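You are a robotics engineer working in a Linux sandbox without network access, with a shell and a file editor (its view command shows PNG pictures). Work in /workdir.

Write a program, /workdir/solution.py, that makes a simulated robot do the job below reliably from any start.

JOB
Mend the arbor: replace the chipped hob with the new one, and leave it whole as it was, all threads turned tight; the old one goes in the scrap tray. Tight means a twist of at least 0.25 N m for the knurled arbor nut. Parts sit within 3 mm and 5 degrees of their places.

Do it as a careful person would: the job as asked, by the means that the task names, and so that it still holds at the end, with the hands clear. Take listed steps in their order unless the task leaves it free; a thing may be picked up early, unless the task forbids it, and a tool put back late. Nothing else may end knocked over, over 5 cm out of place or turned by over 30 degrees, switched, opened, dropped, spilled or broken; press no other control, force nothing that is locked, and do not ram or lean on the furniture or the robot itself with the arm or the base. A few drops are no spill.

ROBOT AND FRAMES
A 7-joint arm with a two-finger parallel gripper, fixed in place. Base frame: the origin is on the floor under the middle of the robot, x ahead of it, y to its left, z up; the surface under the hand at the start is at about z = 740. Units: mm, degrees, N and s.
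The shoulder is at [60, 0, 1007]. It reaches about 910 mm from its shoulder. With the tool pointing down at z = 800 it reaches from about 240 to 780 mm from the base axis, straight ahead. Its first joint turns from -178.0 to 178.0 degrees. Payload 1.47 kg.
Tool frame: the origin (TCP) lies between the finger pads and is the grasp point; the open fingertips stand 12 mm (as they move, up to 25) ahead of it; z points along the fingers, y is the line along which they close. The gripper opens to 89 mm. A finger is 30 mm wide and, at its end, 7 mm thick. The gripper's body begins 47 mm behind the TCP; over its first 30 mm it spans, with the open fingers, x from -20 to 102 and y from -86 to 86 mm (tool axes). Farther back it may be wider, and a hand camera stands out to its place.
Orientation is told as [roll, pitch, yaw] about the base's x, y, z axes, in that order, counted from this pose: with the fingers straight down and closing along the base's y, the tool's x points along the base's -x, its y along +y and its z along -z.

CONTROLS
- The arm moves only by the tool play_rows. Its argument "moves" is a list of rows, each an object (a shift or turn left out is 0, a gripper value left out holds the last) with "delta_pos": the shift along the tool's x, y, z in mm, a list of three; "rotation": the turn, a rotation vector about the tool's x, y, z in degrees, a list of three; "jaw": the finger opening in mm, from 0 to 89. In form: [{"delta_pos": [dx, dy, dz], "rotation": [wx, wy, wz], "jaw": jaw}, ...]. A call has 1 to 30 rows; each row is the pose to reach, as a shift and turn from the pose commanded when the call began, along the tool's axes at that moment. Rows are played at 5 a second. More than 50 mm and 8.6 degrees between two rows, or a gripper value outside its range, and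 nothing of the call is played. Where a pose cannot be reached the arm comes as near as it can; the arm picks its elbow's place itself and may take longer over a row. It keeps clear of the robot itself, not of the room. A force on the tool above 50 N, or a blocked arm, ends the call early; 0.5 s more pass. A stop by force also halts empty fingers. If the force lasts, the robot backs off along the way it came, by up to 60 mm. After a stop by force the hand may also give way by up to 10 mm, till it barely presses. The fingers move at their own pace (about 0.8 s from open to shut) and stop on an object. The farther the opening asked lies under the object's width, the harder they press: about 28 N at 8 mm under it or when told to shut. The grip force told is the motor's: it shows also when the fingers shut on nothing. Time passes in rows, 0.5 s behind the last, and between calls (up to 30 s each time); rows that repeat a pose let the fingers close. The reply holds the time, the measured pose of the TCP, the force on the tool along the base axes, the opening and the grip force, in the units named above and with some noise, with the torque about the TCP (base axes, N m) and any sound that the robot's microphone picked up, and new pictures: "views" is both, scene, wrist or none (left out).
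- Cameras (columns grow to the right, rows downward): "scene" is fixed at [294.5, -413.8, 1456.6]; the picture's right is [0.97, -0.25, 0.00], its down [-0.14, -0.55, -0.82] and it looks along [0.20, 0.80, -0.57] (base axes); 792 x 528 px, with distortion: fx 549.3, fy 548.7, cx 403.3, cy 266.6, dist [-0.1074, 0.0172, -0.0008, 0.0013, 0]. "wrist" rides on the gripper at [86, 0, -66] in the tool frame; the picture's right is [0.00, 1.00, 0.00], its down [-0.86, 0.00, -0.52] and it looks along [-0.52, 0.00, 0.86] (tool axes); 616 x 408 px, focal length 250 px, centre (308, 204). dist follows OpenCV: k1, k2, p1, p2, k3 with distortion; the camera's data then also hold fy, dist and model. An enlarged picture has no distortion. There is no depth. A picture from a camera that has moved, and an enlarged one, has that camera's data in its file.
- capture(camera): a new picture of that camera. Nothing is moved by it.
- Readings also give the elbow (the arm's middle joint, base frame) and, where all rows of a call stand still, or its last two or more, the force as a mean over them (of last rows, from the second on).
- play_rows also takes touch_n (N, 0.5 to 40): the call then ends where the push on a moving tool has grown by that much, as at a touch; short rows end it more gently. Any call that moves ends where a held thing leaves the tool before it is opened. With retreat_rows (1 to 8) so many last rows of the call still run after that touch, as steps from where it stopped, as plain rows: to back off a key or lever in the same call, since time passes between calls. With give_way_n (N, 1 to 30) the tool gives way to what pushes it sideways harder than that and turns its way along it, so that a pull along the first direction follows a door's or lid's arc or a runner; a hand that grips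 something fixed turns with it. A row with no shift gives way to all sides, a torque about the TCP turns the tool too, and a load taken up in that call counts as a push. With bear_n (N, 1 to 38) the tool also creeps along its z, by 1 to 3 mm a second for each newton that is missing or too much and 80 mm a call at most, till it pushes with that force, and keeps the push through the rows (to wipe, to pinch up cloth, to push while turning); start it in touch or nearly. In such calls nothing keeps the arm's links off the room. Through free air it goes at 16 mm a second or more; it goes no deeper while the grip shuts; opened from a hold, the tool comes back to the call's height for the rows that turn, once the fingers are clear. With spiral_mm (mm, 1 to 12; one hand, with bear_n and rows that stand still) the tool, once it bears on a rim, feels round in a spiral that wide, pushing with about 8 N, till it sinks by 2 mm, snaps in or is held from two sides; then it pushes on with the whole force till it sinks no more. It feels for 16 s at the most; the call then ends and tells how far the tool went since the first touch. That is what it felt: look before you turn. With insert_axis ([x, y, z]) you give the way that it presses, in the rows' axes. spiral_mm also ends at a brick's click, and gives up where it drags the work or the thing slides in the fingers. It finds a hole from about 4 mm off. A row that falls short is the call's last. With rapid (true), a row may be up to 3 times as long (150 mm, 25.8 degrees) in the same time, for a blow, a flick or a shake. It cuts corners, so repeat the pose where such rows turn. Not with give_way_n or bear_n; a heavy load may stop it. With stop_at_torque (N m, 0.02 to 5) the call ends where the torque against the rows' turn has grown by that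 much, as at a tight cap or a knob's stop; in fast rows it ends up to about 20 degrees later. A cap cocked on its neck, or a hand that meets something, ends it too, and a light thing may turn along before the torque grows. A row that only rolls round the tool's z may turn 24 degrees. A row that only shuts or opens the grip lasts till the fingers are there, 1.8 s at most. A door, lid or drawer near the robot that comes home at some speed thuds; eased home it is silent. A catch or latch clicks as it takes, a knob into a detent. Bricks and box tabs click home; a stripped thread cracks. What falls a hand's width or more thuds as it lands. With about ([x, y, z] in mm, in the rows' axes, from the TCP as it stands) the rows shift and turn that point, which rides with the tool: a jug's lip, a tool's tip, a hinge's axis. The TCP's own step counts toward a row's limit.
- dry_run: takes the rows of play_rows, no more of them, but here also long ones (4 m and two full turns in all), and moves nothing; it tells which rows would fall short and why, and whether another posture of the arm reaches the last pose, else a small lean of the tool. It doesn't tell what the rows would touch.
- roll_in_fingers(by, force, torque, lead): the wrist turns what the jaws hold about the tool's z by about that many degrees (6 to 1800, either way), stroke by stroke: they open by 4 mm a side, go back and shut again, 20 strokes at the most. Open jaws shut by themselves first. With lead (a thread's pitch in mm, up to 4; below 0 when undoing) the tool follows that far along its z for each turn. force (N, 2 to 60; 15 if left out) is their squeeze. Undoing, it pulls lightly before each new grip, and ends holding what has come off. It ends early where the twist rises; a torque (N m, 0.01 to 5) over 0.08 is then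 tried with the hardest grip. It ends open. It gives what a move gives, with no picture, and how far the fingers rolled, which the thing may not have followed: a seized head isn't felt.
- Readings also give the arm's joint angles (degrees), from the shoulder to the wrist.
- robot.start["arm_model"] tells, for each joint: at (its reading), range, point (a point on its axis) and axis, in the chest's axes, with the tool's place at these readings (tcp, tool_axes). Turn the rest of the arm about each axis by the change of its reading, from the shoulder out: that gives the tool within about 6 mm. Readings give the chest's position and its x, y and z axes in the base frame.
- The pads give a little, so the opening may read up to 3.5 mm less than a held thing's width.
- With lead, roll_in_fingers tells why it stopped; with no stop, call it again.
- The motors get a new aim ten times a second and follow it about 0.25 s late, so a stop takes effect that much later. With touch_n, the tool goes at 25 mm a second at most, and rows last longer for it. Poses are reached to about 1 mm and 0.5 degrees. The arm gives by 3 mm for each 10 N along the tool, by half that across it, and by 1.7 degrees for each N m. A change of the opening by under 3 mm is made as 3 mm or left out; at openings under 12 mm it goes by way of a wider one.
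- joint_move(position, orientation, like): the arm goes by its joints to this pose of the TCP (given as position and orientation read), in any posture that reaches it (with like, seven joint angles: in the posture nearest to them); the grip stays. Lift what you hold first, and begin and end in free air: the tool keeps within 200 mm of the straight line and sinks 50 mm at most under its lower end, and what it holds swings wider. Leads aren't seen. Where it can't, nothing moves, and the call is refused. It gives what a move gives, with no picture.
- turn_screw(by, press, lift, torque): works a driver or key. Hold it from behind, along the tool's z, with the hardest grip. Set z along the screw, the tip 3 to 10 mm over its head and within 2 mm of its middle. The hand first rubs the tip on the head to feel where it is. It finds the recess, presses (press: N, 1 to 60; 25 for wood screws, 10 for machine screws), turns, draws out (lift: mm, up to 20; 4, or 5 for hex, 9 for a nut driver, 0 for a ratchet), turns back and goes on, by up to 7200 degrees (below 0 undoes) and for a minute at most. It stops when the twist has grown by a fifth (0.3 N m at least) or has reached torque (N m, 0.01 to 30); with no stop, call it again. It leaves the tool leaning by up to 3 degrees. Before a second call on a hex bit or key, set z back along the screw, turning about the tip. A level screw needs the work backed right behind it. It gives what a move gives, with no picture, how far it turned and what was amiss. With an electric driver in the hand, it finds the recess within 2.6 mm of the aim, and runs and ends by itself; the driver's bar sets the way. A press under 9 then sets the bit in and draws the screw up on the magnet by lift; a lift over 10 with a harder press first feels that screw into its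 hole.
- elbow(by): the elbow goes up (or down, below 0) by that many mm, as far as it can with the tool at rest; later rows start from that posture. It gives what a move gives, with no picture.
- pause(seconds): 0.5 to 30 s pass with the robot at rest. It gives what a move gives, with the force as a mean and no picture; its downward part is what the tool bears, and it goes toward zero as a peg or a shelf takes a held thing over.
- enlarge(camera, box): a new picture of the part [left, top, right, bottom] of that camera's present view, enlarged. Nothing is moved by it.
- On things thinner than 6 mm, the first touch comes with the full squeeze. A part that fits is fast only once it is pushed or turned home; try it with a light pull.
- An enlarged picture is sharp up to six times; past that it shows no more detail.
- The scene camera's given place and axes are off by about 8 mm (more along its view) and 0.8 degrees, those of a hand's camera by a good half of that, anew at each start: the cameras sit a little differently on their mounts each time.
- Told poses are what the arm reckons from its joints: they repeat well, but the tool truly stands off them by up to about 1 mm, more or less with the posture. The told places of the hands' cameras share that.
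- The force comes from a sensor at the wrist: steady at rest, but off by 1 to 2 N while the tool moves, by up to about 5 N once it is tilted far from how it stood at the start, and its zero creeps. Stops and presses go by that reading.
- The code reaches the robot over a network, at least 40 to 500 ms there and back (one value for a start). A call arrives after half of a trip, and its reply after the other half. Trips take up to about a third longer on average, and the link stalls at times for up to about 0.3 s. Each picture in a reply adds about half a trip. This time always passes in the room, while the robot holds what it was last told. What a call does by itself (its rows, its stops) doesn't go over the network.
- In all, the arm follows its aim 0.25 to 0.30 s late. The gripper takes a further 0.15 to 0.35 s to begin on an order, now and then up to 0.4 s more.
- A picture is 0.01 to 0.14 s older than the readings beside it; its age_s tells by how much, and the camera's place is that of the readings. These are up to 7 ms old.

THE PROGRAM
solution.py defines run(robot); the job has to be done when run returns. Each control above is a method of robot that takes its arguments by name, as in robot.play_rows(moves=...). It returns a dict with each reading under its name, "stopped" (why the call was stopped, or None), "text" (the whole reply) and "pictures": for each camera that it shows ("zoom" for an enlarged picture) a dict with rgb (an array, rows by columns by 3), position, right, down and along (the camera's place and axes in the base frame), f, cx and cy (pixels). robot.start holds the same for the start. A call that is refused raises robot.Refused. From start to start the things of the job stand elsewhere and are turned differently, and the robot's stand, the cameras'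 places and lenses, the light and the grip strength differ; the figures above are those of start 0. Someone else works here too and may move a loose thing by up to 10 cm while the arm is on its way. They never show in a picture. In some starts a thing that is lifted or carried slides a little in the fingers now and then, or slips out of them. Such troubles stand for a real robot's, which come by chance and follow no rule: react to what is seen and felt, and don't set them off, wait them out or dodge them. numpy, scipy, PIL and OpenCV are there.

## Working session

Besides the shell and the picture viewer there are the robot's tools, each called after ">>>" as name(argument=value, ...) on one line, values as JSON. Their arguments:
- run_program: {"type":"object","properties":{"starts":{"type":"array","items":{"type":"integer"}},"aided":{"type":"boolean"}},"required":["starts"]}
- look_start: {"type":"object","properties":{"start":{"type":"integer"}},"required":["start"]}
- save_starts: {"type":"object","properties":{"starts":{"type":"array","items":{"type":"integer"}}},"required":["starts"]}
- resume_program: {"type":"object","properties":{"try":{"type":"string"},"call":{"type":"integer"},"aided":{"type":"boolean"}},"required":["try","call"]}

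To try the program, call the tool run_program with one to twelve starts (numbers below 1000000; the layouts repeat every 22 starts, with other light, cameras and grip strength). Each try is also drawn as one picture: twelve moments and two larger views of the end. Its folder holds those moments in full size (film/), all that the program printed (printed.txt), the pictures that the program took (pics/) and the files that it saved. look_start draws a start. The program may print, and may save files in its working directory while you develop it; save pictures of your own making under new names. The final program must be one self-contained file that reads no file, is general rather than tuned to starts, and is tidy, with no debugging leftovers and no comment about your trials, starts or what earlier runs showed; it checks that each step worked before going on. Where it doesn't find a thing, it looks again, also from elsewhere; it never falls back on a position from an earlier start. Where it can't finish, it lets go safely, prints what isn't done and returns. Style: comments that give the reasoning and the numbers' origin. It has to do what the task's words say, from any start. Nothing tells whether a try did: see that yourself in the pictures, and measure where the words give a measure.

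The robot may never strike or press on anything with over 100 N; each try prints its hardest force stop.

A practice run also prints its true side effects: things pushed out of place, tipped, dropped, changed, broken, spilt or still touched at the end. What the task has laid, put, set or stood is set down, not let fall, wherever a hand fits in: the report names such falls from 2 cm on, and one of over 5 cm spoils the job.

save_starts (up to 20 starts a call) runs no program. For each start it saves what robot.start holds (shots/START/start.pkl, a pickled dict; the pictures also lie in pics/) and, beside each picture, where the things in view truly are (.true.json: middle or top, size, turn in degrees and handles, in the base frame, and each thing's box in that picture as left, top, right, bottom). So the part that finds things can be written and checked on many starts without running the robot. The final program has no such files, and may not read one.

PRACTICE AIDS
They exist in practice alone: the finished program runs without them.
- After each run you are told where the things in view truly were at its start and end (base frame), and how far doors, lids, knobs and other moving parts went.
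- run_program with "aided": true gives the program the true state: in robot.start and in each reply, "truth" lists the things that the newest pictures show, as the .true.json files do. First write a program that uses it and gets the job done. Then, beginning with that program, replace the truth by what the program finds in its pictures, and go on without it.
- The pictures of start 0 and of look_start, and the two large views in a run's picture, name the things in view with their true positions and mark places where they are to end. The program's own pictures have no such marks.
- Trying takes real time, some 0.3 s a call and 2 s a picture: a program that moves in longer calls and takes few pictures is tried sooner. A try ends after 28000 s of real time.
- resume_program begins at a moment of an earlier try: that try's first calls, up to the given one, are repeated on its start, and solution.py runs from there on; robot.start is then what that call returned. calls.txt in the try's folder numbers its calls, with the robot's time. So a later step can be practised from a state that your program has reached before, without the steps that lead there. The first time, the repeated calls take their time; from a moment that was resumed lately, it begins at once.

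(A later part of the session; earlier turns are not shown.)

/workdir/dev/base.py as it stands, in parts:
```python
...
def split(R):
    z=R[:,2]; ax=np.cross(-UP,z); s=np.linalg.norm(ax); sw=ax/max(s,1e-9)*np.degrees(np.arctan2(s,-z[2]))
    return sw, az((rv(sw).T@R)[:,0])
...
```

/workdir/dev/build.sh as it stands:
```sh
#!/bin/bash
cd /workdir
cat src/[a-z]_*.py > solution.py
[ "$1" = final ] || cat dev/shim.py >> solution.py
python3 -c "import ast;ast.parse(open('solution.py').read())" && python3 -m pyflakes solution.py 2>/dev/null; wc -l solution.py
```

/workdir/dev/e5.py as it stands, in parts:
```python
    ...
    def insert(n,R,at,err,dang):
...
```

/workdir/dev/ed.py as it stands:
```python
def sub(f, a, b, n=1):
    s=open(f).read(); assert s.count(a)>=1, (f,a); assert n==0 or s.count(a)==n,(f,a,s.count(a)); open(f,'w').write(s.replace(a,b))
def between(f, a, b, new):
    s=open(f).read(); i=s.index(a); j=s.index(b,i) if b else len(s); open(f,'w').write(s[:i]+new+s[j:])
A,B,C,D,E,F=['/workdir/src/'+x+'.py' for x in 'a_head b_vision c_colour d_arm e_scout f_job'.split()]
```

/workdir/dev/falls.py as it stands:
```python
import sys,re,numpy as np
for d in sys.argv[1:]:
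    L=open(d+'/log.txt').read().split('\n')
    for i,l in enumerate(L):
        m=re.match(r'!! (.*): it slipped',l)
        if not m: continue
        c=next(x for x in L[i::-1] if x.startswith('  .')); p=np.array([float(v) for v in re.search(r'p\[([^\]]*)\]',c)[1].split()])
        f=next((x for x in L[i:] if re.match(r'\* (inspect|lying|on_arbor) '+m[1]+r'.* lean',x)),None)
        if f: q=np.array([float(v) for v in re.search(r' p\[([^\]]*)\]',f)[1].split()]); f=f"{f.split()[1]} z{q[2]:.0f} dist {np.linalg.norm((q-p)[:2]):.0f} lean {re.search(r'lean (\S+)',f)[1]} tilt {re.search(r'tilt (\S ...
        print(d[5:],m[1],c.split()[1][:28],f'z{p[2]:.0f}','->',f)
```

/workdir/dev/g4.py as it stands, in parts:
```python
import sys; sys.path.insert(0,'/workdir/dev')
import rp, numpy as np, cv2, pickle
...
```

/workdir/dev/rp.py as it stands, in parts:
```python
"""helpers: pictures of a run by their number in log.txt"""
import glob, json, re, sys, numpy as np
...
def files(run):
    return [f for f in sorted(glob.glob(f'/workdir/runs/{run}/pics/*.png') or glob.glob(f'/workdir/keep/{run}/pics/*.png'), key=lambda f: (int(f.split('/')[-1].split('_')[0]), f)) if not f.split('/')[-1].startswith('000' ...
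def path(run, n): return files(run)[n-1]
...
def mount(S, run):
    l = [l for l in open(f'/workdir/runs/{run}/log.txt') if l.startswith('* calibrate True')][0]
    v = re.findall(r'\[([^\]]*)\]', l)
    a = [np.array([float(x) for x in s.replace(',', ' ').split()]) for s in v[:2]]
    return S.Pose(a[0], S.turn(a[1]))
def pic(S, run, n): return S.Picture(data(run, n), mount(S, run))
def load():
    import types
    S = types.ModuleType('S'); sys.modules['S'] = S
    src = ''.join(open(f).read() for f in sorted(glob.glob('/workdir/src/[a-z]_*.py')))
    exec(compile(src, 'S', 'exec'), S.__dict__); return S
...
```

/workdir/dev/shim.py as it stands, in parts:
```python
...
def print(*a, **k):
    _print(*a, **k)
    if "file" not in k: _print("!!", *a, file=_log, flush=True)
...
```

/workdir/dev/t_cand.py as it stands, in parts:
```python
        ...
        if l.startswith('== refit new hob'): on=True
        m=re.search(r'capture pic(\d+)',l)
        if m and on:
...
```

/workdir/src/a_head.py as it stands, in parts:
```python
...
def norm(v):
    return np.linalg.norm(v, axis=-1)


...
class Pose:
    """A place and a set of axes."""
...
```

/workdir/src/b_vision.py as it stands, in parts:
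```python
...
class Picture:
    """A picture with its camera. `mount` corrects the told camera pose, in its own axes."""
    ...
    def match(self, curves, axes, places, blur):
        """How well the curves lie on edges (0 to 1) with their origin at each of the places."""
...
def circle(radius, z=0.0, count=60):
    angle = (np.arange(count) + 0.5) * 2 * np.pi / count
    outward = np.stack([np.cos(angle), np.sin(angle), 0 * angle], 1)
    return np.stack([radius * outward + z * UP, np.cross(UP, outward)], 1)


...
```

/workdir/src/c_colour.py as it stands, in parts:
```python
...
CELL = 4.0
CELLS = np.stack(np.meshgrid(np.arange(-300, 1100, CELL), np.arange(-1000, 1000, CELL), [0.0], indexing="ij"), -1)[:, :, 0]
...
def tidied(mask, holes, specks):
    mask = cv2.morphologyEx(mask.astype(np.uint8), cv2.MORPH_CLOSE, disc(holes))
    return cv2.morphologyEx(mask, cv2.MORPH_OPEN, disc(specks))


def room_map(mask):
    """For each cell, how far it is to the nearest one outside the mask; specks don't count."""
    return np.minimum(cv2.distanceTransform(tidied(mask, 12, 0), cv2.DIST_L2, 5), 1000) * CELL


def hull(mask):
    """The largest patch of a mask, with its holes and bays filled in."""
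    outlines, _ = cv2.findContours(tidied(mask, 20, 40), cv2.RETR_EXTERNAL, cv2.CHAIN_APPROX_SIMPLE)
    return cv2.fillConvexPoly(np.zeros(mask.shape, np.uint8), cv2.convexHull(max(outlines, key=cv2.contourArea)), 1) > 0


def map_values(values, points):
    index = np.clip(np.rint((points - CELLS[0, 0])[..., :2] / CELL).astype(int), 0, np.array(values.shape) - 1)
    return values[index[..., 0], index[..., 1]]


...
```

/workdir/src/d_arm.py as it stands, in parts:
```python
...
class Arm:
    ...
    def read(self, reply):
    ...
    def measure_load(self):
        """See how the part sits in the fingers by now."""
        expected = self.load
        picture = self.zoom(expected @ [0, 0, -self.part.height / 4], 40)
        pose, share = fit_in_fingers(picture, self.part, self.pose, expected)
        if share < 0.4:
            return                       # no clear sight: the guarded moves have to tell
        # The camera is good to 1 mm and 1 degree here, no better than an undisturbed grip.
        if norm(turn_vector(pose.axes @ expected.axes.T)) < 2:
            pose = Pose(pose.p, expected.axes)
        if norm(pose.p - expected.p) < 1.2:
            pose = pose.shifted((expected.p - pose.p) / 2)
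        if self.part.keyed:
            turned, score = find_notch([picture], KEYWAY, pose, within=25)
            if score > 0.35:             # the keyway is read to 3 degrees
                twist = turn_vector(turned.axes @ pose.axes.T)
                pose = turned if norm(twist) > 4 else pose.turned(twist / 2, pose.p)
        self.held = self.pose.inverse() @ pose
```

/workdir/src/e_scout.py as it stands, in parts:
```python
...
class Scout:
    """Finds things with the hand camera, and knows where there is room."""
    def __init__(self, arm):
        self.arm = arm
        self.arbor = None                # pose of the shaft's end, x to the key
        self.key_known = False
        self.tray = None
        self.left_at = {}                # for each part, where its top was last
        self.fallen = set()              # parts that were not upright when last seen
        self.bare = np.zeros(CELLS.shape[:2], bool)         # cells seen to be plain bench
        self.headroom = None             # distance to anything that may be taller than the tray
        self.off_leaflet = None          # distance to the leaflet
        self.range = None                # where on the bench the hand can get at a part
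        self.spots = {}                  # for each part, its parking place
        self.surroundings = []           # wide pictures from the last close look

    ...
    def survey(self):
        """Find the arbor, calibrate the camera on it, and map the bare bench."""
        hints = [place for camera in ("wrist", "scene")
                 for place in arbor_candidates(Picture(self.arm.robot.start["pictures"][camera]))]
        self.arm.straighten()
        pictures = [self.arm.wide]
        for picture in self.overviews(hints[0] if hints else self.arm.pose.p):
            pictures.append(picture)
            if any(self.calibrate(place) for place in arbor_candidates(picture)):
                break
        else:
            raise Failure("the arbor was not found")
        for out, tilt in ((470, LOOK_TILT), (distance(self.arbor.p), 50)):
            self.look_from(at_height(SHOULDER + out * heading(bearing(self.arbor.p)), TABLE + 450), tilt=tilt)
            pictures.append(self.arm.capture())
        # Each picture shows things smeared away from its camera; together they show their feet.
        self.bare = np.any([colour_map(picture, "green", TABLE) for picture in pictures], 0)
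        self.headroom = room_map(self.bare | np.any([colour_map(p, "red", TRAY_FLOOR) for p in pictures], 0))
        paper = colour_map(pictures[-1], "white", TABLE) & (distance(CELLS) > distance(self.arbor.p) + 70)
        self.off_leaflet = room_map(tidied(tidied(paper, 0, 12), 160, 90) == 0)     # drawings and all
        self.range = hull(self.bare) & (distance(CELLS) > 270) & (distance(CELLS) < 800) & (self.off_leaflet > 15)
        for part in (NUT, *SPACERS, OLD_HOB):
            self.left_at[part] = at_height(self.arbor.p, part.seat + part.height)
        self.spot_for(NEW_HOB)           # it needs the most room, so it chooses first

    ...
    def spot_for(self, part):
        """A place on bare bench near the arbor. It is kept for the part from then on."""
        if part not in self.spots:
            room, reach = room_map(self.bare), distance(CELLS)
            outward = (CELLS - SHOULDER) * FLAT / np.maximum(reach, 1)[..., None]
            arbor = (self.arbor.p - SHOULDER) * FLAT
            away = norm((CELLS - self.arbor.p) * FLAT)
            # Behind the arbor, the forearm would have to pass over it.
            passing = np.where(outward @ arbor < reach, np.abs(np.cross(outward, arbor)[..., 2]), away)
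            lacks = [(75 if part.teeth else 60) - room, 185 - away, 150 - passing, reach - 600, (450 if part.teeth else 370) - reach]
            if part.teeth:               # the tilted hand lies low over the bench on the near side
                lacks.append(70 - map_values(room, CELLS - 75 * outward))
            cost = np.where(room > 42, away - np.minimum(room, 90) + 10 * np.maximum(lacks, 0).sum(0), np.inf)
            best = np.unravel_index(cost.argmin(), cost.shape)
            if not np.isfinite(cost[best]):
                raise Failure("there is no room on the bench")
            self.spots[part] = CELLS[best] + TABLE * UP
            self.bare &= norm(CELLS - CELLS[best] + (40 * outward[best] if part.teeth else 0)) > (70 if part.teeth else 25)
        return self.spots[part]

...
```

View /tmp/g1.png

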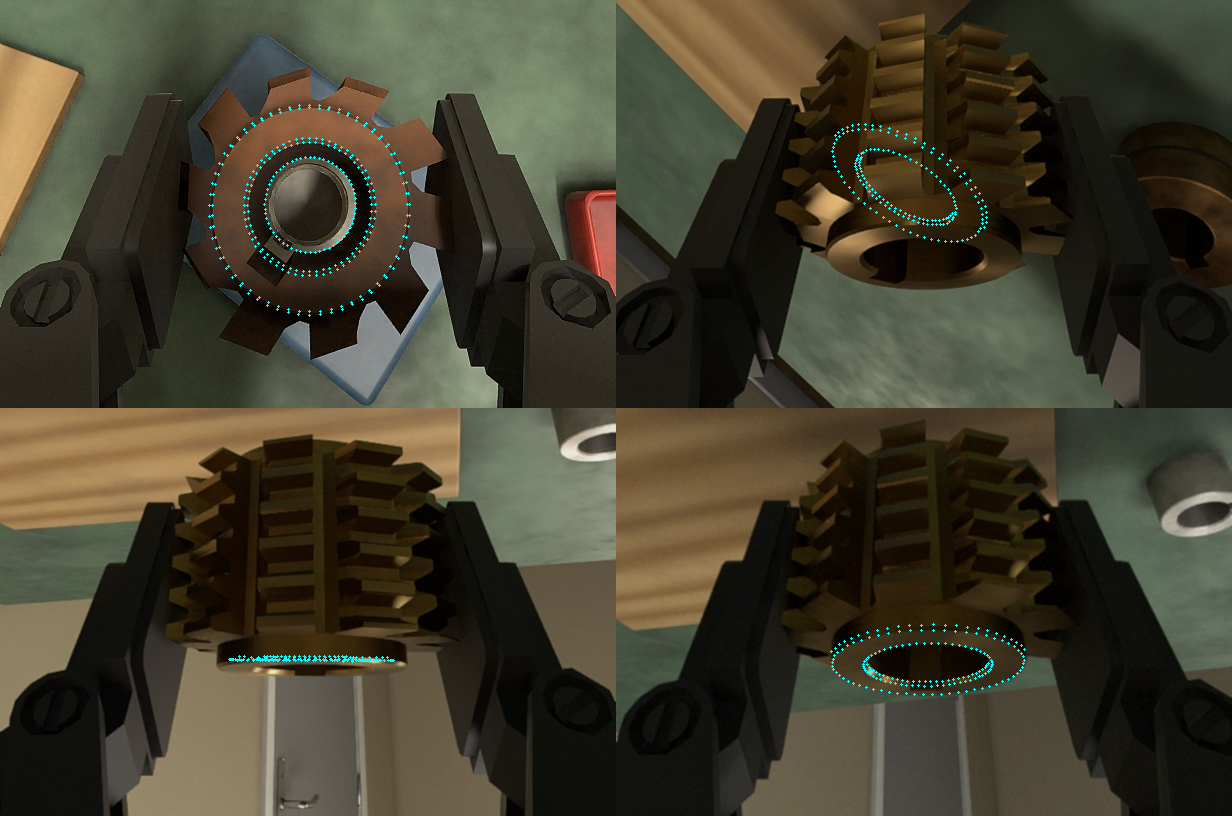

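```bash
cd /workdir/dev; python3 - <<'EOF'
from ed import *
sub(D,'''        if share < 0.4:
            return ''','''        if share < 0.55:
            return ''')
sub(C,'''def map_values(''','''def islands(mask, least, most):
    """The patches of a mask whose area lies between the two."""
    _, labels, stats, _ = cv2.connectedComponentsWithStats(tidied(mask, 0, 12))
    areas = stats[:, cv2.CC_STAT_AREA] * CELL ** 2
    return ((least < areas) & (areas < most))[labels]


def map_values(''')
sub(E,'''        self.off_leaflet = None          # distance to the leaflet
''','''        self.off_leaflet = None          # distance to the leaflet
        self.off_small = None            # distance to small things, which are easily knocked over
''')
sub(E,'''        self.range = hull''','''        self.off_small = room_map(~islands(~self.bare, 20 ** 2, 70 ** 2))
        self.range = hull''')
sub(E,'''            if part.teeth:               # the tilted''','''            # A load is better not carried over what it would upset if it fell.
            route = np.min([map_values(self.off_small, point) for point in np.linspace(self.arbor.p, CELLS, 8)[2:]], 0)
            lacks.append((100 - route) / 2)
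            if part.teeth:               # the tilted''')
EOF
cat > g5.py <<'EOF'
import sys,glob,re,pickle,os; sys.path.insert(0,'/workdir/dev')
import rp, numpy as np, cv2, json
from PIL import Image
S=rp.load(); np.set_printoptions(precision=0,suppress=True)
runs={}
for d in sorted(glob.glob('/workdir/runs/0[12][0789]_*')):
    r=d.split('/')[-1]
    if r>'017' and glob.glob(d+'/pics/*.png'): runs[int(r.split('start')[1])%22]=r
ims=[]
for lay,run in sorted(runs.items()):
    L=open(f'/workdir/runs/{run}/log.txt').read().split('== remove nut')[0]
    Ks=[int(k) for k in re.findall(r'capture pic(\d+)',L)]
    l=[x for x in L.split('\n') if x.startswith('* calibrate True')][0]; arb=np.array([float(x) for x in re.findall(r'\[([^\]]*)\]',l)[2].split()])
    f=f'/workdir/runs/{run}/pics/000_wrist'; d=json.load(open(f+'.json')); d['rgb']=np.array(Image.open(f+'.png').convert('RGB'))
    pics=[rp.pic(S,run,k) for k in Ks]
    class A:
        wide=S.Picture(d)
        class robot: start={'pictures':{'wrist':d,'scene':d}}
        def straighten(s): pass
        def capture(s): return rest.pop(0)
    rest=pics[-2:]
    sc=S.Scout(A()); sc.overviews=lambda near: iter(pics[:-2]); sc.look_from=lambda *a,**k:None
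    def cal(p): sc.arbor=S.Pose(arb); return True
    sc.calibrate=cal
    sf=sc.spot_for; sc.spot_for=lambda p:None; sc.survey(); sc.spot_for=sf
    im=np.zeros(sc.bare.shape+(3,),np.uint8); im[sc.bare]=(40,110,40); im[sc.off_small==0]=(255,160,0)
    ix=lambda p:tuple(int(v) for v in ((p-S.CELLS[0,0])[:2]/S.CELL)[::-1])
    edge=S.room_map(S.hull(sc.bare)); out=[]
    for part,ch in ((S.NEW_HOB,'H'),(S.NUT,'N'),(S.MEDIUM_RING,'M'),(S.BUSH,'B'),(S.LONG_RING,'L')):
        p=sf(part); cv2.line(im,ix(arb),ix(p),(120,120,255)); cv2.circle(im,ix(p),5,(255,255,255)); cv2.putText(im,ch,ix(p),0,.4,(255,255,0))
        out.append([min(S.map_values(sc.off_small,np.linspace(arb,p,12))),S.map_values(edge,p),S.norm((p-arb)*S.FLAT)])
    print(lay,run,*np.array(out).T)
    c=ix(arb); im=np.pad(im,((150,150),(150,150),(0,0)))[c[1]+150-110:c[1]+150+60,c[0]+150-125:c[0]+150+125].copy()
    cv2.putText(im,str(lay),(2,12),0,.5,(255,255,255)); ims.append(im)
while len(ims)%6: ims.append(0*ims[0])
cv2.imwrite('/tmp/g1.png',np.vstack([np.hstack(ims[i:i+6]) for i in range(0,len(ims),6)])[...,::-1])
EOF
python3 g5.py
```

```text
0 020_start110 [160. 217. 206. 183.  96.] [253. 292. 211. 132. 268.] [185. 185. 268. 322. 338.]
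1 020_start111 [ 93. 194. 212. 213.  78.] [264. 232. 218. 216. 272.] [177. 235. 294. 358. 302.]
2 019_start46 [ 76.  75.  52. 118. 102.] [266. 113. 347. 145. 131.] [189. 344. 183. 498. 529.]
3 017_start25 [137. 104. 137.  47. 137.] [130. 384.  62. 168.  64.] [186. 188. 287. 187. 153.]
4 017_start26 [153. 191. 199. 197.  82.] [232. 172. 180. 268. 120.] [185. 290. 340. 189. 302.]
5 017_start27 [143. 113. 143. 134. 143.] [172. 119. 212.  64. 128.] [186. 185. 253. 237. 315.]
6 018_start28 [194.  98. 192.  98. 205.] [249. 164. 111. 274. 173.] [186. 242. 340. 353. 379.]
7 018_start29 [142.  96. 142. 142. 142.] [182. 143. 202. 115. 194.] [186. 183. 267. 312. 350.]
8 018_start30 [156. 193. 179. 199.  98.] [220. 208. 120. 180. 282.] [185. 245. 311. 319. 340.]
9 018_start31 [130.  84. 130. 130. 130.] [162. 134. 193. 108. 136.] [186. 185. 260. 302. 367.]
10 019_start32 [162. 102. 162. 162. 162.] [171. 148. 192. 105. 189.] [186. 185. 247. 304. 323.]
11 018_start33 [169. 189.  90. 187. 189.] [202. 196. 131. 111. 186.] [186. 252. 263. 318. 321.]
12 020_start100 [158. 159. 159. 159.  90.] [176. 200. 116. 120. 155.] [185. 232. 290. 350. 183.]
13 020_start101 [166. 166.  93. 166. 166.] [182. 198. 344. 215. 128.] [341. 187. 338. 413. 456.]
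14 020_start102 [148. 113. 146. 148. 148.] [143. 101.  73. 168.  87.] [188. 185. 198. 257. 313.]
15 020_start103 [135. 100. 135.  78. 135.] [160. 128. 126.  99. 202.] [292. 185. 187. 257. 358.]
16 020_start104 [153. 200.  94. 208. 210.] [286. 233. 180. 208. 190.] [185. 283. 305. 353. 426.]
17 020_start105 [118. 169. 163. 168. 174.] [186. 225. 142. 133. 184.] [185. 187. 265. 325. 344.]
18 020_start106 [188. 199. 195. 199. 101.] [208. 188. 100. 168. 288.] [186. 261. 320. 336. 367.]
19 020_start107 [175. 191.  97. 187. 191.] [276. 332. 280. 152. 184.] [185. 184. 319. 336. 376.]
20 020_start108 [149. 205. 198. 181.  92.] [245. 302. 222. 134. 252.] [185. 187. 270. 330. 332.]
21 020_start109 [153.  96. 153. 153. 153.] [162. 146. 179.  96. 162.] [188. 186. 257. 312. 339.]
```

View /tmp/g1.png

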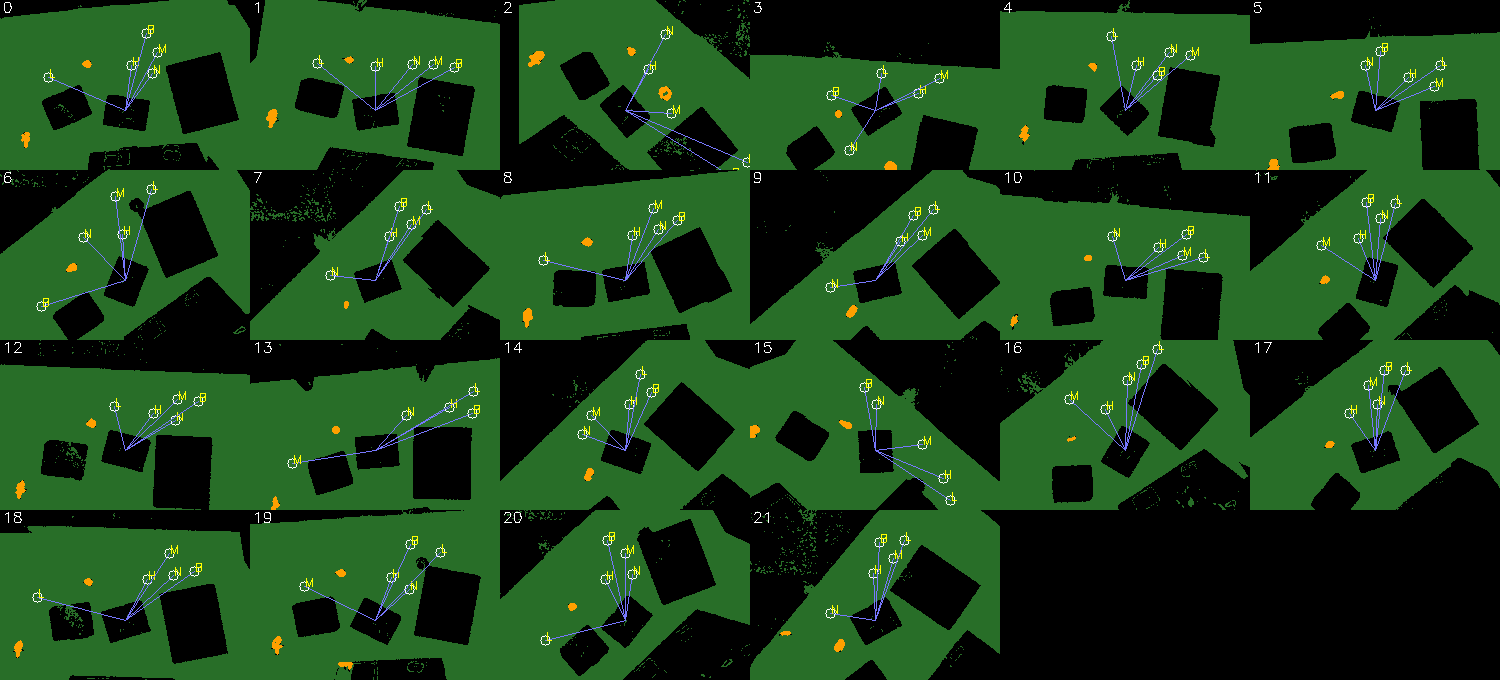

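```bash
cd /workdir; dev/build.sh
```

```text
1725 solution.py
```

>>> run_program(starts=[105,2047,2086,2081,2094,2043,2005,2018,2068,2102,2074,2091], aided=true)

```text
start 105: the program ran to its end; ended at 702 s after 485 calls; force stops 0; side effects: none; picture: runs/027_start105/film.png
truly, at the start (base frame, mm): milling arbor middle [567.0, 423.0, 838.0], turned -71.0 degrees; short spacing ring middle [567.0, 423.0, 812.0], turned -161.0 degrees; hob middle [319.0, 492.0, 763.0], turned 70.0 degrees; long spacing ring middle [567.0, 423.0, 869.0], turned -161.0 degrees; running bush middle [567.0, 423.0, 895.0], turned -161.0 degrees; medium spacing ring middle [567.0, 423.0, 918.0], turned -161.0 degrees; knurled arbor nut middle [567.0, 423.0, 936.0], turned -71.0 degrees; chipped hob middle [567.0, 423.0, 838.0], turned -161.0 degrees; scrap tray top [748.0, 269.0, 744.0], turned -39.0 degrees
truly, at the end (base frame, mm): milling arbor middle [567.0, 423.0, 838.0], turned -71.0 degrees; short spacing ring middle [567.0, 423.0, 812.0], turned -161.0 degrees; hob middle [567.0, 423.0, 838.0], turned -161.0 degrees; long spacing ring middle [567.0, 423.0, 869.0], turned -161.0 degrees; running bush middle [567.0, 423.0, 895.0], turned -162.0 degrees; medium spacing ring middle [567.0, 423.0, 918.0], turned -161.0 degrees; knurled arbor nut middle [567.0, 423.0, 936.0], turned -132.0 degrees; chipped hob middle [744.0, 270.0, 764.0], turned 163.0 degrees; scrap tray top [748.0, 269.0, 744.0], turned -39.0 degrees; urethane spring middle [541.0, 241.0, 770.0], turned -64.0 degrees
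truly, parts that move: brown postal box left side turns from 90 (shut) to 0 (open) degrees: 0 at the start, 0 to 0 on the way, 0 at the end; brown postal box left front ear turns from 90 (shut) to 0 (open) degrees: 0 at the start, 0 to 0 on the way, 0 at the end; brown postal box left back ear turns from 90 (shut) to 0 (open) degrees: 0 at the start, 0 to 0 on the way, 0 at the end
The arbor is whole again with the new hob, and the old one is in the scrap tray.

start 2047: the program ran to its end; ended at 771 s after 462 calls; force stops 0; side effects: none; picture: runs/027_start2047/film.png
truly, at the start (base frame, mm): milling arbor middle [617.0, -236.0, 838.0], turned -81.0 degrees; short spacing ring middle [618.0, -236.0, 812.0], turned -171.0 degrees; hob middle [629.0, -46.0, 772.0], turned -33.0 degrees; long spacing ring middle [618.0, -236.0, 869.0], turned -171.0 degrees; running bush middle [617.0, -236.0, 895.0], turned -171.0 degrees; medium spacing ring middle [618.0, -236.0, 918.0], turned -171.0 degrees; knurled arbor nut middle [617.0, -236.0, 936.0], turned -81.0 degrees; chipped hob middle [617.0, -236.0, 838.0], turned -171.0 degrees; scrap tray top [563.0, -451.0, 744.0], turned -104.0 degrees; urethane spring middle [414.0, -342.0, 770.0], turned -110.0 degrees
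truly, at the end (base frame, mm): milling arbor middle [617.0, -236.0, 838.0], turned -81.0 degrees; short spacing ring middle [618.0, -236.0, 812.0], turned -171.0 degrees; hob middle [617.0, -236.0, 838.0], turned -171.0 degrees; long spacing ring middle [618.0, -236.0, 869.0], turned -170.0 degrees; running bush middle [618.0, -236.0, 895.0], turned -171.0 degrees; medium spacing ring middle [618.0, -236.0, 918.0], turned -170.0 degrees; knurled arbor nut middle [617.0, -236.0, 936.0], turned -136.0 degrees; chipped hob middle [566.0, -447.0, 764.0], turned 175.0 degrees; scrap tray top [563.0, -451.0, 744.0], turned -104.0 degrees; urethane spring middle [414.0, -342.0, 770.0], turned -110.0 degrees; arbor parts board middle [637.0, 21.0, 746.0], turned -100.0 degrees; scrap tray middle [563.0, -451.0, 755.0], turned -104.0 degrees; arbor leaflet middle [883.0, -225.0, 873.0], turned -98.0 degrees
The arbor is whole again with the new hob, and the old one is in the scrap tray.

start 2086: the program ran to its end; ended at 723 s after 498 calls; force stops 0; side effects: none; picture: runs/027_start2086/film.png
truly, at the start (base frame, mm): milling arbor middle [569.0, 208.0, 838.0], turned -73.0 degrees; short spacing ring middle [569.0, 208.0, 812.0], turned -163.0 degrees; hob middle [622.0, 393.0, 772.0], turned -72.0 degrees; long spacing ring middle [569.0, 208.0, 869.0], turned -163.0 degrees; running bush middle [569.0, 208.0, 895.0], turned -163.0 degrees; medium spacing ring middle [569.0, 208.0, 918.0], turned -163.0 degrees; knurled arbor nut middle [569.0, 208.0, 936.0], turned -73.0 degrees; chipped hob middle [569.0, 208.0, 838.0], turned -163.0 degrees; scrap tray top [568.0, 0.0, 744.0], turned -82.0 degrees
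truly, at the end (base frame, mm): milling arbor middle [569.0, 208.0, 838.0], turned -73.0 degrees; short spacing ring middle [569.0, 208.0, 812.0], turned -163.0 degrees; hob middle [569.0, 208.0, 838.0], turned -164.0 degrees; long spacing ring middle [569.0, 208.0, 869.0], turned -164.0 degrees; running bush middle [569.0, 207.0, 895.0], turned -164.0 degrees; medium spacing ring middle [569.0, 208.0, 918.0], turned -164.0 degrees; knurled arbor nut middle [569.0, 208.0, 936.0], turned -130.0 degrees; chipped hob middle [564.0, 5.0, 764.0], turned -180.0 degrees; scrap tray top [568.0, 0.0, 744.0], turned -82.0 degrees; urethane spring middle [414.0, 63.0, 770.0], turned -104.0 degrees; scrap tray middle [568.0, 0.0, 755.0], turned -82.0 degrees; arbor parts board middle [577.0, 474.0, 746.0], turned -79.0 degrees
truly, parts that move: brown postal box left side turns from 90 (shut) to 0 (open) degrees: 0 at the start, 0 to 0 on the way, 0 at the end; brown postal box left back ear turns from 90 (shut) to 0 (open) degrees: 0 at the start, 0 to 0 on the way, 0 at the end; brown postal box left lid wing turns from 90 (shut) to 0 (open) degrees: 0 at the start, 0 to 0 on the way, 0 at the end
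medium ring: it slipped out of the fingers; looking again
The arbor is whole again with the new hob, and the old one is in the scrap tray.

start 2081: the program ran to its end; ended at 783 s after 491 calls; force stops 0; side effects: none; picture: runs/027_start2081/film.png
truly, at the start (base frame, mm): milling arbor middle [534.0, 43.0, 838.0], turned -85.0 degrees; short spacing ring middle [535.0, 43.0, 812.0], turned -175.0 degrees; hob middle [482.0, 206.0, 772.0], turned 76.0 degrees; long spacing ring middle [535.0, 43.0, 869.0], turned -175.0 degrees; running bush middle [534.0, 43.0, 895.0], turned -175.0 degrees; medium spacing ring middle [535.0, 43.0, 918.0], turned -175.0 degrees; knurled arbor nut middle [534.0, 43.0, 936.0], turned -85.0 degrees; chipped hob middle [534.0, 43.0, 838.0], turned -175.0 degrees; scrap tray top [616.0, -140.0, 744.0], turned -73.0 degrees
truly, at the end (base frame, mm): milling arbor middle [534.0, 43.0, 838.0], turned -85.0 degrees; short spacing ring middle [535.0, 43.0, 812.0], turned -175.0 degrees; hob middle [534.0, 43.0, 838.0], turned -175.0 degrees; long spacing ring middle [535.0, 43.0, 869.0], turned -175.0 degrees; running bush middle [534.0, 43.0, 895.0], turned -174.0 degrees; medium spacing ring middle [535.0, 43.0, 918.0], turned -174.0 degrees; knurled arbor nut middle [534.0, 43.0, 936.0], turned -140.0 degrees; chipped hob middle [614.0, -137.0, 764.0], turned -179.0 degrees; scrap tray top [616.0, -140.0, 744.0], turned -73.0 degrees; urethane spring middle [449.0, -119.0, 770.0], turned -97.0 degrees; arbor parts board middle [581.0, 300.0, 746.0], turned -91.0 degrees; scrap tray middle [616.0, -140.0, 755.0], turned -73.0 degrees; arbor leaflet middle [879.0, 53.0, 873.0], turned -82.0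 degrees
The arbor is whole again with the new hob, and the old one is in the scrap tray.

start 2094: the program ran to its end; ended at 990 s after 618 calls; force stops 0; side effects: none; picture: runs/027_start2094/film.png
truly, at the start (base frame, mm): milling arbor middle [696.0, -94.0, 838.0], turned -135.0 degrees; short spacing ring middle [696.0, -94.0, 812.0], turned 135.0 degrees; hob middle [650.0, 108.0, 772.0], turned 87.0 degrees; long spacing ring middle [696.0, -94.0, 869.0], turned 135.0 degrees; running bush middle [696.0, -94.0, 895.0], turned 135.0 degrees; medium spacing ring middle [696.0, -94.0, 918.0], turned 135.0 degrees; knurled arbor nut middle [696.0, -94.0, 936.0], turned -135.0 degrees; chipped hob middle [696.0, -94.0, 838.0], turned 135.0 degrees; scrap tray top [664.0, -322.0, 744.0], turned -96.0 degrees; urethane spring middle [522.0, -216.0, 770.0], turned -104.0 degrees
truly, at the end (base frame, mm): milling arbor middle [696.0, -94.0, 838.0], turned -135.0 degrees; short spacing ring middle [696.0, -94.0, 812.0], turned 137.0 degrees; hob middle [696.0, -94.0, 838.0], turned 135.0 degrees; long spacing ring middle [696.0, -94.0, 869.0], turned 135.0 degrees; running bush middle [696.0, -94.0, 895.0], turned 135.0 degrees; medium spacing ring middle [696.0, -94.0, 918.0], turned 135.0 degrees; knurled arbor nut middle [696.0, -94.0, 936.0], turned 179.0 degrees; chipped hob middle [665.0, -316.0, 764.0], turned 114.0 degrees; scrap tray top [664.0, -322.0, 744.0], turned -96.0 degrees; urethane spring middle [522.0, -216.0, 770.0], turned -104.0 degrees; arbor parts board middle [680.0, 163.0, 746.0], turned -100.0 degrees
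long ring: it slipped out of the fingers; looking again
long ring: it slipped out of the fingers; looking again
nut: it slipped out of the fingers; looking again
The arbor is whole again with the new hob, and the old one is in the scrap tray.

start 2043: the program ran to its end; ended at 707 s after 479 calls; force stops 0; side effects: none; picture: runs/027_start2043/film.png
truly, at the start (base frame, mm): milling arbor middle [670.0, 122.0, 838.0], turned -117.0 degrees; short spacing ring middle [670.0, 122.0, 812.0], turned 153.0 degrees; hob middle [441.0, 303.0, 763.0], turned -42.0 degrees; long spacing ring middle [670.0, 122.0, 869.0], turned 153.0 degrees; running bush middle [670.0, 122.0, 895.0], turned 153.0 degrees; medium spacing ring middle [670.0, 122.0, 918.0], turned 153.0 degrees; knurled arbor nut middle [670.0, 122.0, 936.0], turned -117.0 degrees; chipped hob middle [670.0, 122.0, 838.0], turned 153.0 degrees; scrap tray top [648.0, -109.0, 744.0], turned -79.0 degrees; urethane spring middle [478.0, -16.0, 770.0], turned -99.0 degrees
truly, at the end (base frame, mm): milling arbor middle [670.0, 122.0, 838.0], turned -117.0 degrees; short spacing ring middle [670.0, 122.0, 812.0], turned 153.0 degrees; hob middle [670.0, 122.0, 838.0], turned 154.0 degrees; long spacing ring middle [670.0, 122.0, 869.0], turned 153.0 degrees; running bush middle [670.0, 122.0, 895.0], turned 153.0 degrees; medium spacing ring middle [670.0, 122.0, 918.0], turned 154.0 degrees; knurled arbor nut middle [670.0, 122.0, 936.0], turned 127.0 degrees; chipped hob middle [646.0, -107.0, 764.0], turned 132.0 degrees; scrap tray top [648.0, -109.0, 744.0], turned -79.0 degrees; urethane spring middle [478.0, -16.0, 770.0], turned -99.0 degrees; scrap tray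 middle [648.0, -109.0, 755.0], turned -79.0 degrees; arbor parts board middle [608.0, 405.0, 746.0], turned -101.0 degrees
The arbor is whole again with the new hob, and the old one is in the scrap tray.

start 2005: the program ran to its end; ended at 753 s after 529 calls; force stops 0; side effects: none; picture: runs/027_start2005/film.png
truly, at the start (base frame, mm): milling arbor middle [479.0, 273.0, 838.0], turned -57.0 degrees; short spacing ring middle [479.0, 273.0, 812.0], turned -147.0 degrees; hob middle [700.0, 327.0, 760.0], turned -171.0 degrees; long spacing ring middle [479.0, 273.0, 869.0], turned -147.0 degrees; running bush middle [479.0, 273.0, 895.0], turned -147.0 degrees; medium spacing ring middle [479.0, 273.0, 918.0], turned -147.0 degrees; knurled arbor nut middle [479.0, 273.0, 936.0], turned -57.0 degrees; chipped hob middle [479.0, 273.0, 838.0], turned -147.0 degrees; scrap tray top [631.0, 14.0, 744.0], turned -55.0 degrees
truly, at the end (base frame, mm): milling arbor middle [479.0, 273.0, 838.0], turned -57.0 degrees; short spacing ring middle [479.0, 273.0, 812.0], turned -148.0 degrees; hob middle [479.0, 273.0, 838.0], turned -147.0 degrees; long spacing ring middle [479.0, 273.0, 869.0], turned -147.0 degrees; running bush middle [479.0, 273.0, 895.0], turned -147.0 degrees; medium spacing ring middle [479.0, 273.0, 918.0], turned -148.0 degrees; knurled arbor nut middle [479.0, 273.0, 936.0], turned -117.0 degrees; chipped hob middle [627.0, 18.0, 764.0], turned 180.0 degrees; scrap tray top [631.0, 14.0, 744.0], turned -55.0 degrees; urethane spring middle [490.0, 124.0, 770.0], turned -106.0 degrees
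truly, parts that move: brown postal box left back ear turns from 90 (shut) to 0 (open) degrees: 0 at the start, 0 to 0 on the way, 0 at the end; brown postal box left side turns from 90 (shut) to 0 (open) degrees: 0 at the start, 0 to 0 on the way, 0 at the end; brown postal box left lid wing turns from 90 (shut) to 0 (open) degrees: 0 at the start, 0 to 0 on the way, 0 at the end; brown postal box lid turns from 90 (shut) to 0 (open) degrees: 0 at the start, 0 to 0 on the way, 0 at the end
The arbor is whole again with the new hob, and the old one is in the scrap tray.

start 2018: the program ran to its end; ended at 846 s after 502 calls; force stops 0; side effects: none; picture: runs/027_start2018/film.png
truly, at the start (base frame, mm): milling arbor middle [639.0, 284.0, 838.0], turned -31.0 degrees; short spacing ring middle [639.0, 284.0, 812.0], turned -121.0 degrees; hob middle [410.0, 363.0, 772.0], turned -108.0 degrees; long spacing ring middle [639.0, 284.0, 869.0], turned -121.0 degrees; running bush middle [639.0, 284.0, 895.0], turned -121.0 degrees; medium spacing ring middle [639.0, 284.0, 918.0], turned -121.0 degrees; knurled arbor nut middle [639.0, 284.0, 936.0], turned -31.0 degrees; chipped hob middle [639.0, 284.0, 838.0], turned -121.0 degrees; scrap tray top [761.0, 75.0, 744.0], turned -87.0 degrees
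truly, at the end (base frame, mm): milling arbor middle [639.0, 284.0, 838.0], turned -31.0 degrees; short spacing ring middle [639.0, 284.0, 812.0], turned -121.0 degrees; hob middle [639.0, 284.0, 838.0], turned -121.0 degrees; long spacing ring middle [639.0, 284.0, 869.0], turned -120.0 degrees; running bush middle [639.0, 284.0, 895.0], turned -120.0 degrees; medium spacing ring middle [639.0, 284.0, 918.0], turned -121.0 degrees; knurled arbor nut middle [639.0, 284.0, 936.0], turned -91.0 degrees; chipped hob middle [760.0, 78.0, 764.0], turned -137.0 degrees; scrap tray top [761.0, 75.0, 744.0], turned -87.0 degrees; urethane spring middle [583.0, 70.0, 770.0], turned -64.0 degrees; arbor parts board middle [459.0, 471.0, 746.0], turned -42.0 degrees
medium ring: it slipped out of the fingers; looking again
The arbor is whole again with the new hob, and the old one is in the scrap tray.

start 2068: the program ran to its end; ended at 793 s after 460 calls; force stops 0; side effects: none; picture: runs/027_start2068/film.png
truly, at the start (base frame, mm): milling arbor middle [616.0, 318.0, 838.0], turned -99.0 degrees; short spacing ring middle [616.0, 318.0, 812.0], turned 171.0 degrees; hob middle [449.0, 509.0, 772.0], turned -128.0 degrees; long spacing ring middle [616.0, 318.0, 869.0], turned 171.0 degrees; running bush middle [616.0, 318.0, 895.0], turned 171.0 degrees; medium spacing ring middle [616.0, 318.0, 918.0], turned 171.0 degrees; knurled arbor nut middle [616.0, 318.0, 936.0], turned -99.0 degrees; chipped hob middle [616.0, 318.0, 838.0], turned 171.0 degrees; scrap tray top [593.0, 90.0, 744.0], turned -67.0 degrees; urethane spring middle [425.0, 162.0, 770.0], turned -97.0 degrees
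truly, at the end (base frame, mm): milling arbor middle [615.0, 318.0, 838.0], turned -99.0 degrees; short spacing ring middle [616.0, 318.0, 812.0], turned 171.0 degrees; hob middle [615.0, 318.0, 838.0], turned 171.0 degrees; long spacing ring middle [615.0, 318.0, 869.0], turned 170.0 degrees; running bush middle [616.0, 318.0, 895.0], turned 170.0 degrees; medium spacing ring middle [616.0, 318.0, 918.0], turned 170.0 degrees; knurled arbor nut middle [615.0, 318.0, 936.0], turned -162.0 degrees; chipped hob middle [590.0, 95.0, 764.0], turned 156.0 degrees; scrap tray top [593.0, 90.0, 744.0], turned -67.0 degrees; urethane spring middle [425.0, 162.0, 770.0], turned -97.0 degrees; scrap tray middle [593.0, 90.0, 755.0], turned -67.0 degrees
The arbor is whole again with the new hob, and the old one is in the scrap tray.

start 2102: the program ran to its end; ended at 844 s after 569 calls; force stops 0; side effects: none; picture: runs/027_start2102/film.png
truly, at the start (base frame, mm): milling arbor middle [541.0, 238.0, 838.0], turned -105.0 degrees; short spacing ring middle [541.0, 238.0, 812.0], turned 165.0 degrees; hob middle [580.0, 504.0, 772.0], turned -145.0 degrees; long spacing ring middle [541.0, 238.0, 869.0], turned 165.0 degrees; running bush middle [541.0, 238.0, 895.0], turned 165.0 degrees; medium spacing ring middle [541.0, 238.0, 918.0], turned 165.0 degrees; knurled arbor nut middle [541.0, 238.0, 936.0], turned -105.0 degrees; chipped hob middle [541.0, 238.0, 838.0], turned 165.0 degrees; scrap tray top [572.0, 2.0, 744.0], turned -97.0 degrees; urethane spring middle [434.0, 103.0, 770.0], turned -105.0 degrees
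truly, at the end (base frame, mm): milling arbor middle [541.0, 238.0, 838.0], turned -105.0 degrees; short spacing ring middle [541.0, 238.0, 812.0], turned 165.0 degrees; hob middle [541.0, 238.0, 838.0], turned 165.0 degrees; long spacing ring middle [541.0, 239.0, 869.0], turned 165.0 degrees; running bush middle [541.0, 238.0, 895.0], turned 164.0 degrees; medium spacing ring middle [541.0, 238.0, 918.0], turned 165.0 degrees; knurled arbor nut middle [541.0, 238.0, 936.0], turned -166.0 degrees; chipped hob middle [570.0, 7.0, 764.0], turned 143.0 degrees; scrap tray top [572.0, 2.0, 744.0], turned -97.0 degrees; urethane spring middle [434.0, 103.0, 770.0], turned -105.0 degrees; scrap tray middle [572.0, 2.0, 755.0], turned -97.0 degrees; arbor parts board middle [623.0, 462.0, 746.0], turned -93.0 degrees
truly, parts that move: brown postal box left lid wing turns from 90 (shut) to 0 (open) degrees: 0 at the start, 0 to 0 on the way, 0 at the end
medium ring: it slipped out of the fingers; looking again
medium ring: it slipped out of the fingers; looking again
medium ring: the fingers missed it; looking again
The arbor is whole again with the new hob, and the old one is in the scrap tray.

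start 2074: the program ran to its end; ended at 910 s after 610 calls; force stops 0; side effects: none; picture: runs/027_start2074/film.png
truly, at the start (base frame, mm): milling arbor middle [533.0, 406.0, 838.0], turned -21.0 degrees; short spacing ring middle [533.0, 406.0, 812.0], turned -111.0 degrees; hob middle [234.0, 444.0, 760.0], turned 40.0 degrees; long spacing ring middle [533.0, 406.0, 869.0], turned -111.0 degrees; running bush middle [533.0, 406.0, 895.0], turned -111.0 degrees; medium spacing ring middle [533.0, 406.0, 918.0], turned -111.0 degrees; knurled arbor nut middle [533.0, 406.0, 936.0], turned -21.0 degrees; chipped hob middle [533.0, 406.0, 838.0], turned -111.0 degrees; scrap tray top [669.0, 225.0, 744.0], turned -55.0 degrees
truly, at the end (base frame, mm): milling arbor middle [533.0, 406.0, 838.0], turned -21.0 degrees; short spacing ring middle [533.0, 406.0, 812.0], turned -111.0 degrees; hob middle [533.0, 406.0, 838.0], turned -111.0 degrees; long spacing ring middle [533.0, 406.0, 869.0], turned -112.0 degrees; running bush middle [533.0, 406.0, 895.0], turned -111.0 degrees; medium spacing ring middle [533.0, 406.0, 918.0], turned -110.0 degrees; knurled arbor nut middle [533.0, 406.0, 936.0], turned 118.0 degrees; chipped hob middle [665.0, 230.0, 764.0], turned -126.0 degrees; scrap tray top [669.0, 225.0, 744.0], turned -55.0 degrees; urethane spring middle [480.0, 198.0, 770.0], turned -64.0 degrees; arbor parts board middle [347.0, 610.0, 746.0], turned -67.0 degrees; scrap tray middle [669.0, 225.0, 755.0], turned -55.0 degrees
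truly, parts that move: brown postal box left lid wing turns from 90 (shut) to 0 (open) degrees: 0 at the start, 0 to 0 on the way, 0 at the end
nut: it slipped out of the fingers; looking again
The arbor is whole again with the new hob, and the old one is in the scrap tray.

start 2091: the program ran to its end; ended at 782 s after 466 calls; force stops 0; side effects: none; picture: runs/027_start2091/film.png
truly, at the start (base frame, mm): milling arbor middle [617.0, -236.0, 838.0], turned -81.0 degrees; short spacing ring middle [618.0, -236.0, 812.0], turned -171.0 degrees; hob middle [629.0, -46.0, 772.0], turned -33.0 degrees; long spacing ring middle [618.0, -236.0, 869.0], turned -171.0 degrees; running bush middle [617.0, -236.0, 895.0], turned -171.0 degrees; medium spacing ring middle [618.0, -236.0, 918.0], turned -171.0 degrees; knurled arbor nut middle [617.0, -236.0, 936.0], turned -81.0 degrees; chipped hob middle [617.0, -236.0, 838.0], turned -171.0 degrees; scrap tray top [563.0, -451.0, 744.0], turned -104.0 degrees; urethane spring middle [414.0, -342.0, 770.0], turned -110.0 degrees
truly, at the end (base frame, mm): milling arbor middle [617.0, -236.0, 838.0], turned -81.0 degrees; short spacing ring middle [618.0, -236.0, 812.0], turned -171.0 degrees; hob middle [617.0, -236.0, 838.0], turned -171.0 degrees; long spacing ring middle [618.0, -236.0, 869.0], turned -172.0 degrees; running bush middle [618.0, -236.0, 895.0], turned -172.0 degrees; medium spacing ring middle [618.0, -236.0, 918.0], turned -171.0 degrees; knurled arbor nut middle [617.0, -236.0, 936.0], turned -140.0 degrees; chipped hob middle [565.0, -447.0, 764.0], turned 173.0 degrees; scrap tray top [563.0, -451.0, 744.0], turned -104.0 degrees; urethane spring middle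 [414.0, -342.0, 770.0], turned -110.0 degrees; arbor parts board middle [638.0, 21.0, 746.0], turned -100.0 degrees; scrap tray middle [563.0, -451.0, 755.0], turned -104.0 degrees; arbor leaflet middle [883.0, -225.0, 873.0], turned -98.0 degrees
The arbor is whole again with the new hob, and the old one is in the scrap tray.
```

```bash
cd /workdir; cat > dev/marg.py <<'EOF'
import sys,re,numpy as np
for d in sys.argv[1:]:
    L=open(d+'/log.txt').read().split('\n')
    miss=[]; tw=[]; F=[]; rest=0; wr=0; cal=0
    for i,l in enumerate(L):
        m=re.match(r'\* (inspect|lying) (.*?) \[([^\]]*)\] truth \(\[([^\]]*)\], [-\d.]+, (\d+)\)',l)
        if m:
            g=np.array(m[3].split(),float); t=np.array(m[4].split(','),float); tilt=int(m[5])
            if np.hypot(*(g-t)[:2])<14 and (45<tilt<135)==(m[1]=='lying') and abs(g[2]-t[2])<40:
                j=i-1
                while L[j].startswith('    '): j-=1
                miss.append((m[1],m[2],L[j].split()[-1],[x.split()[-1] for x in L[j+1:i] if not x.startswith('    refine')]))
        m=re.search(r'F\[([^\]]*)\] T\[([^\]]*)\]',l)
        if m:
            f=np.linalg.norm(np.array(m[1].split(),float)); F.append((f,l.split()[1])); T=float(m[2].split(',')[2])
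            if 'settle' in l: rest=T
            if 'roll<screw_on' in l: tw.append(T-rest)
        wr+=l.startswith('* wriggle done'); cal+=l.startswith('* calibrate')
    print(d[5:],'cal',cal,'wriggles',wr,'twist %.2f last %.2f'%(max(tw or [0]),(tw or [0])[-1]),'Fmax %.0f %s'%max(F),miss)
EOF
python3 dev/marg.py runs/027*; python3 dev/falls.py runs/027*
```

```text
027_start105 cal 1 wriggles 0 twist 0.51 last 0.51 Fmax 8 move<unscrew<take_off [('inspect', 'new hob', 'pic43', ['0.46', '0.49', '0.22'])]
027_start2005 cal 1 wriggles 4 twist 0.47 last 0.47 Fmax 16 move<wriggle<slide []
027_start2018 cal 1 wriggles 0 twist 0.44 last 0.44 Fmax 5 roll<screw_on<refit []
027_start2043 cal 1 wriggles 0 twist 0.52 last 0.52 Fmax 10 move<unscrew<take_off []
027_start2047 cal 1 wriggles 1 twist 0.54 last 0.54 Fmax 7 move<unscrew<take_off []
027_start2068 cal 1 wriggles 0 twist 0.45 last 0.45 Fmax 8 move<unscrew<take_off []
027_start2074 cal 1 wriggles 0 twist 0.51 last 0.51 Fmax 8 move<unscrew<take_off []
027_start2081 cal 1 wriggles 0 twist 0.45 last 0.45 Fmax 8 move<unscrew<take_off []
027_start2086 cal 1 wriggles 1 twist 0.47 last 0.47 Fmax 8 move<unscrew<take_off []
027_start2091 cal 1 wriggles 1 twist 0.43 last 0.43 Fmax 10 move<wriggle<slide []
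027_start2094 cal 1 wriggles 1 twist 0.49 last 0.49 Fmax 7 move<unscrew<take_off []
027_start2102 cal 1 wriggles 0 twist 0.45 last 0.45 Fmax 7 move<unscrew<take_off []
027_start2018 medium ring fly<travel<set_down z992 -> inspect z756 dist 107 lean 0.0 tilt 180
027_start2074 nut fly<travel<look_from z992 -> inspect z757 dist 160 lean 180.0 tilt 180
027_start2086 medium ring fly<travel<look_from z990 -> inspect z756 dist 58 lean 0.0 tilt 0
027_start2094 long ring fly<lift<pick z850 -> lying z758 dist 33 lean 90.4 tilt 90
027_start2094 long ring fly<travel<look_from z869 -> inspect z762 dist 150 lean 0.0 tilt 180
027_start2094 nut fly<travel<look_from z993 -> inspect z760 dist 2 lean 0.0 tilt 0
027_start2102 medium ring fly<travel<look_from z990 -> inspect z756 dist 63 lean 0.0 tilt 0
027_start2102 medium ring fly<lift<pick z850 -> inspect z757 dist 6 lean 0.0 tilt 0
```

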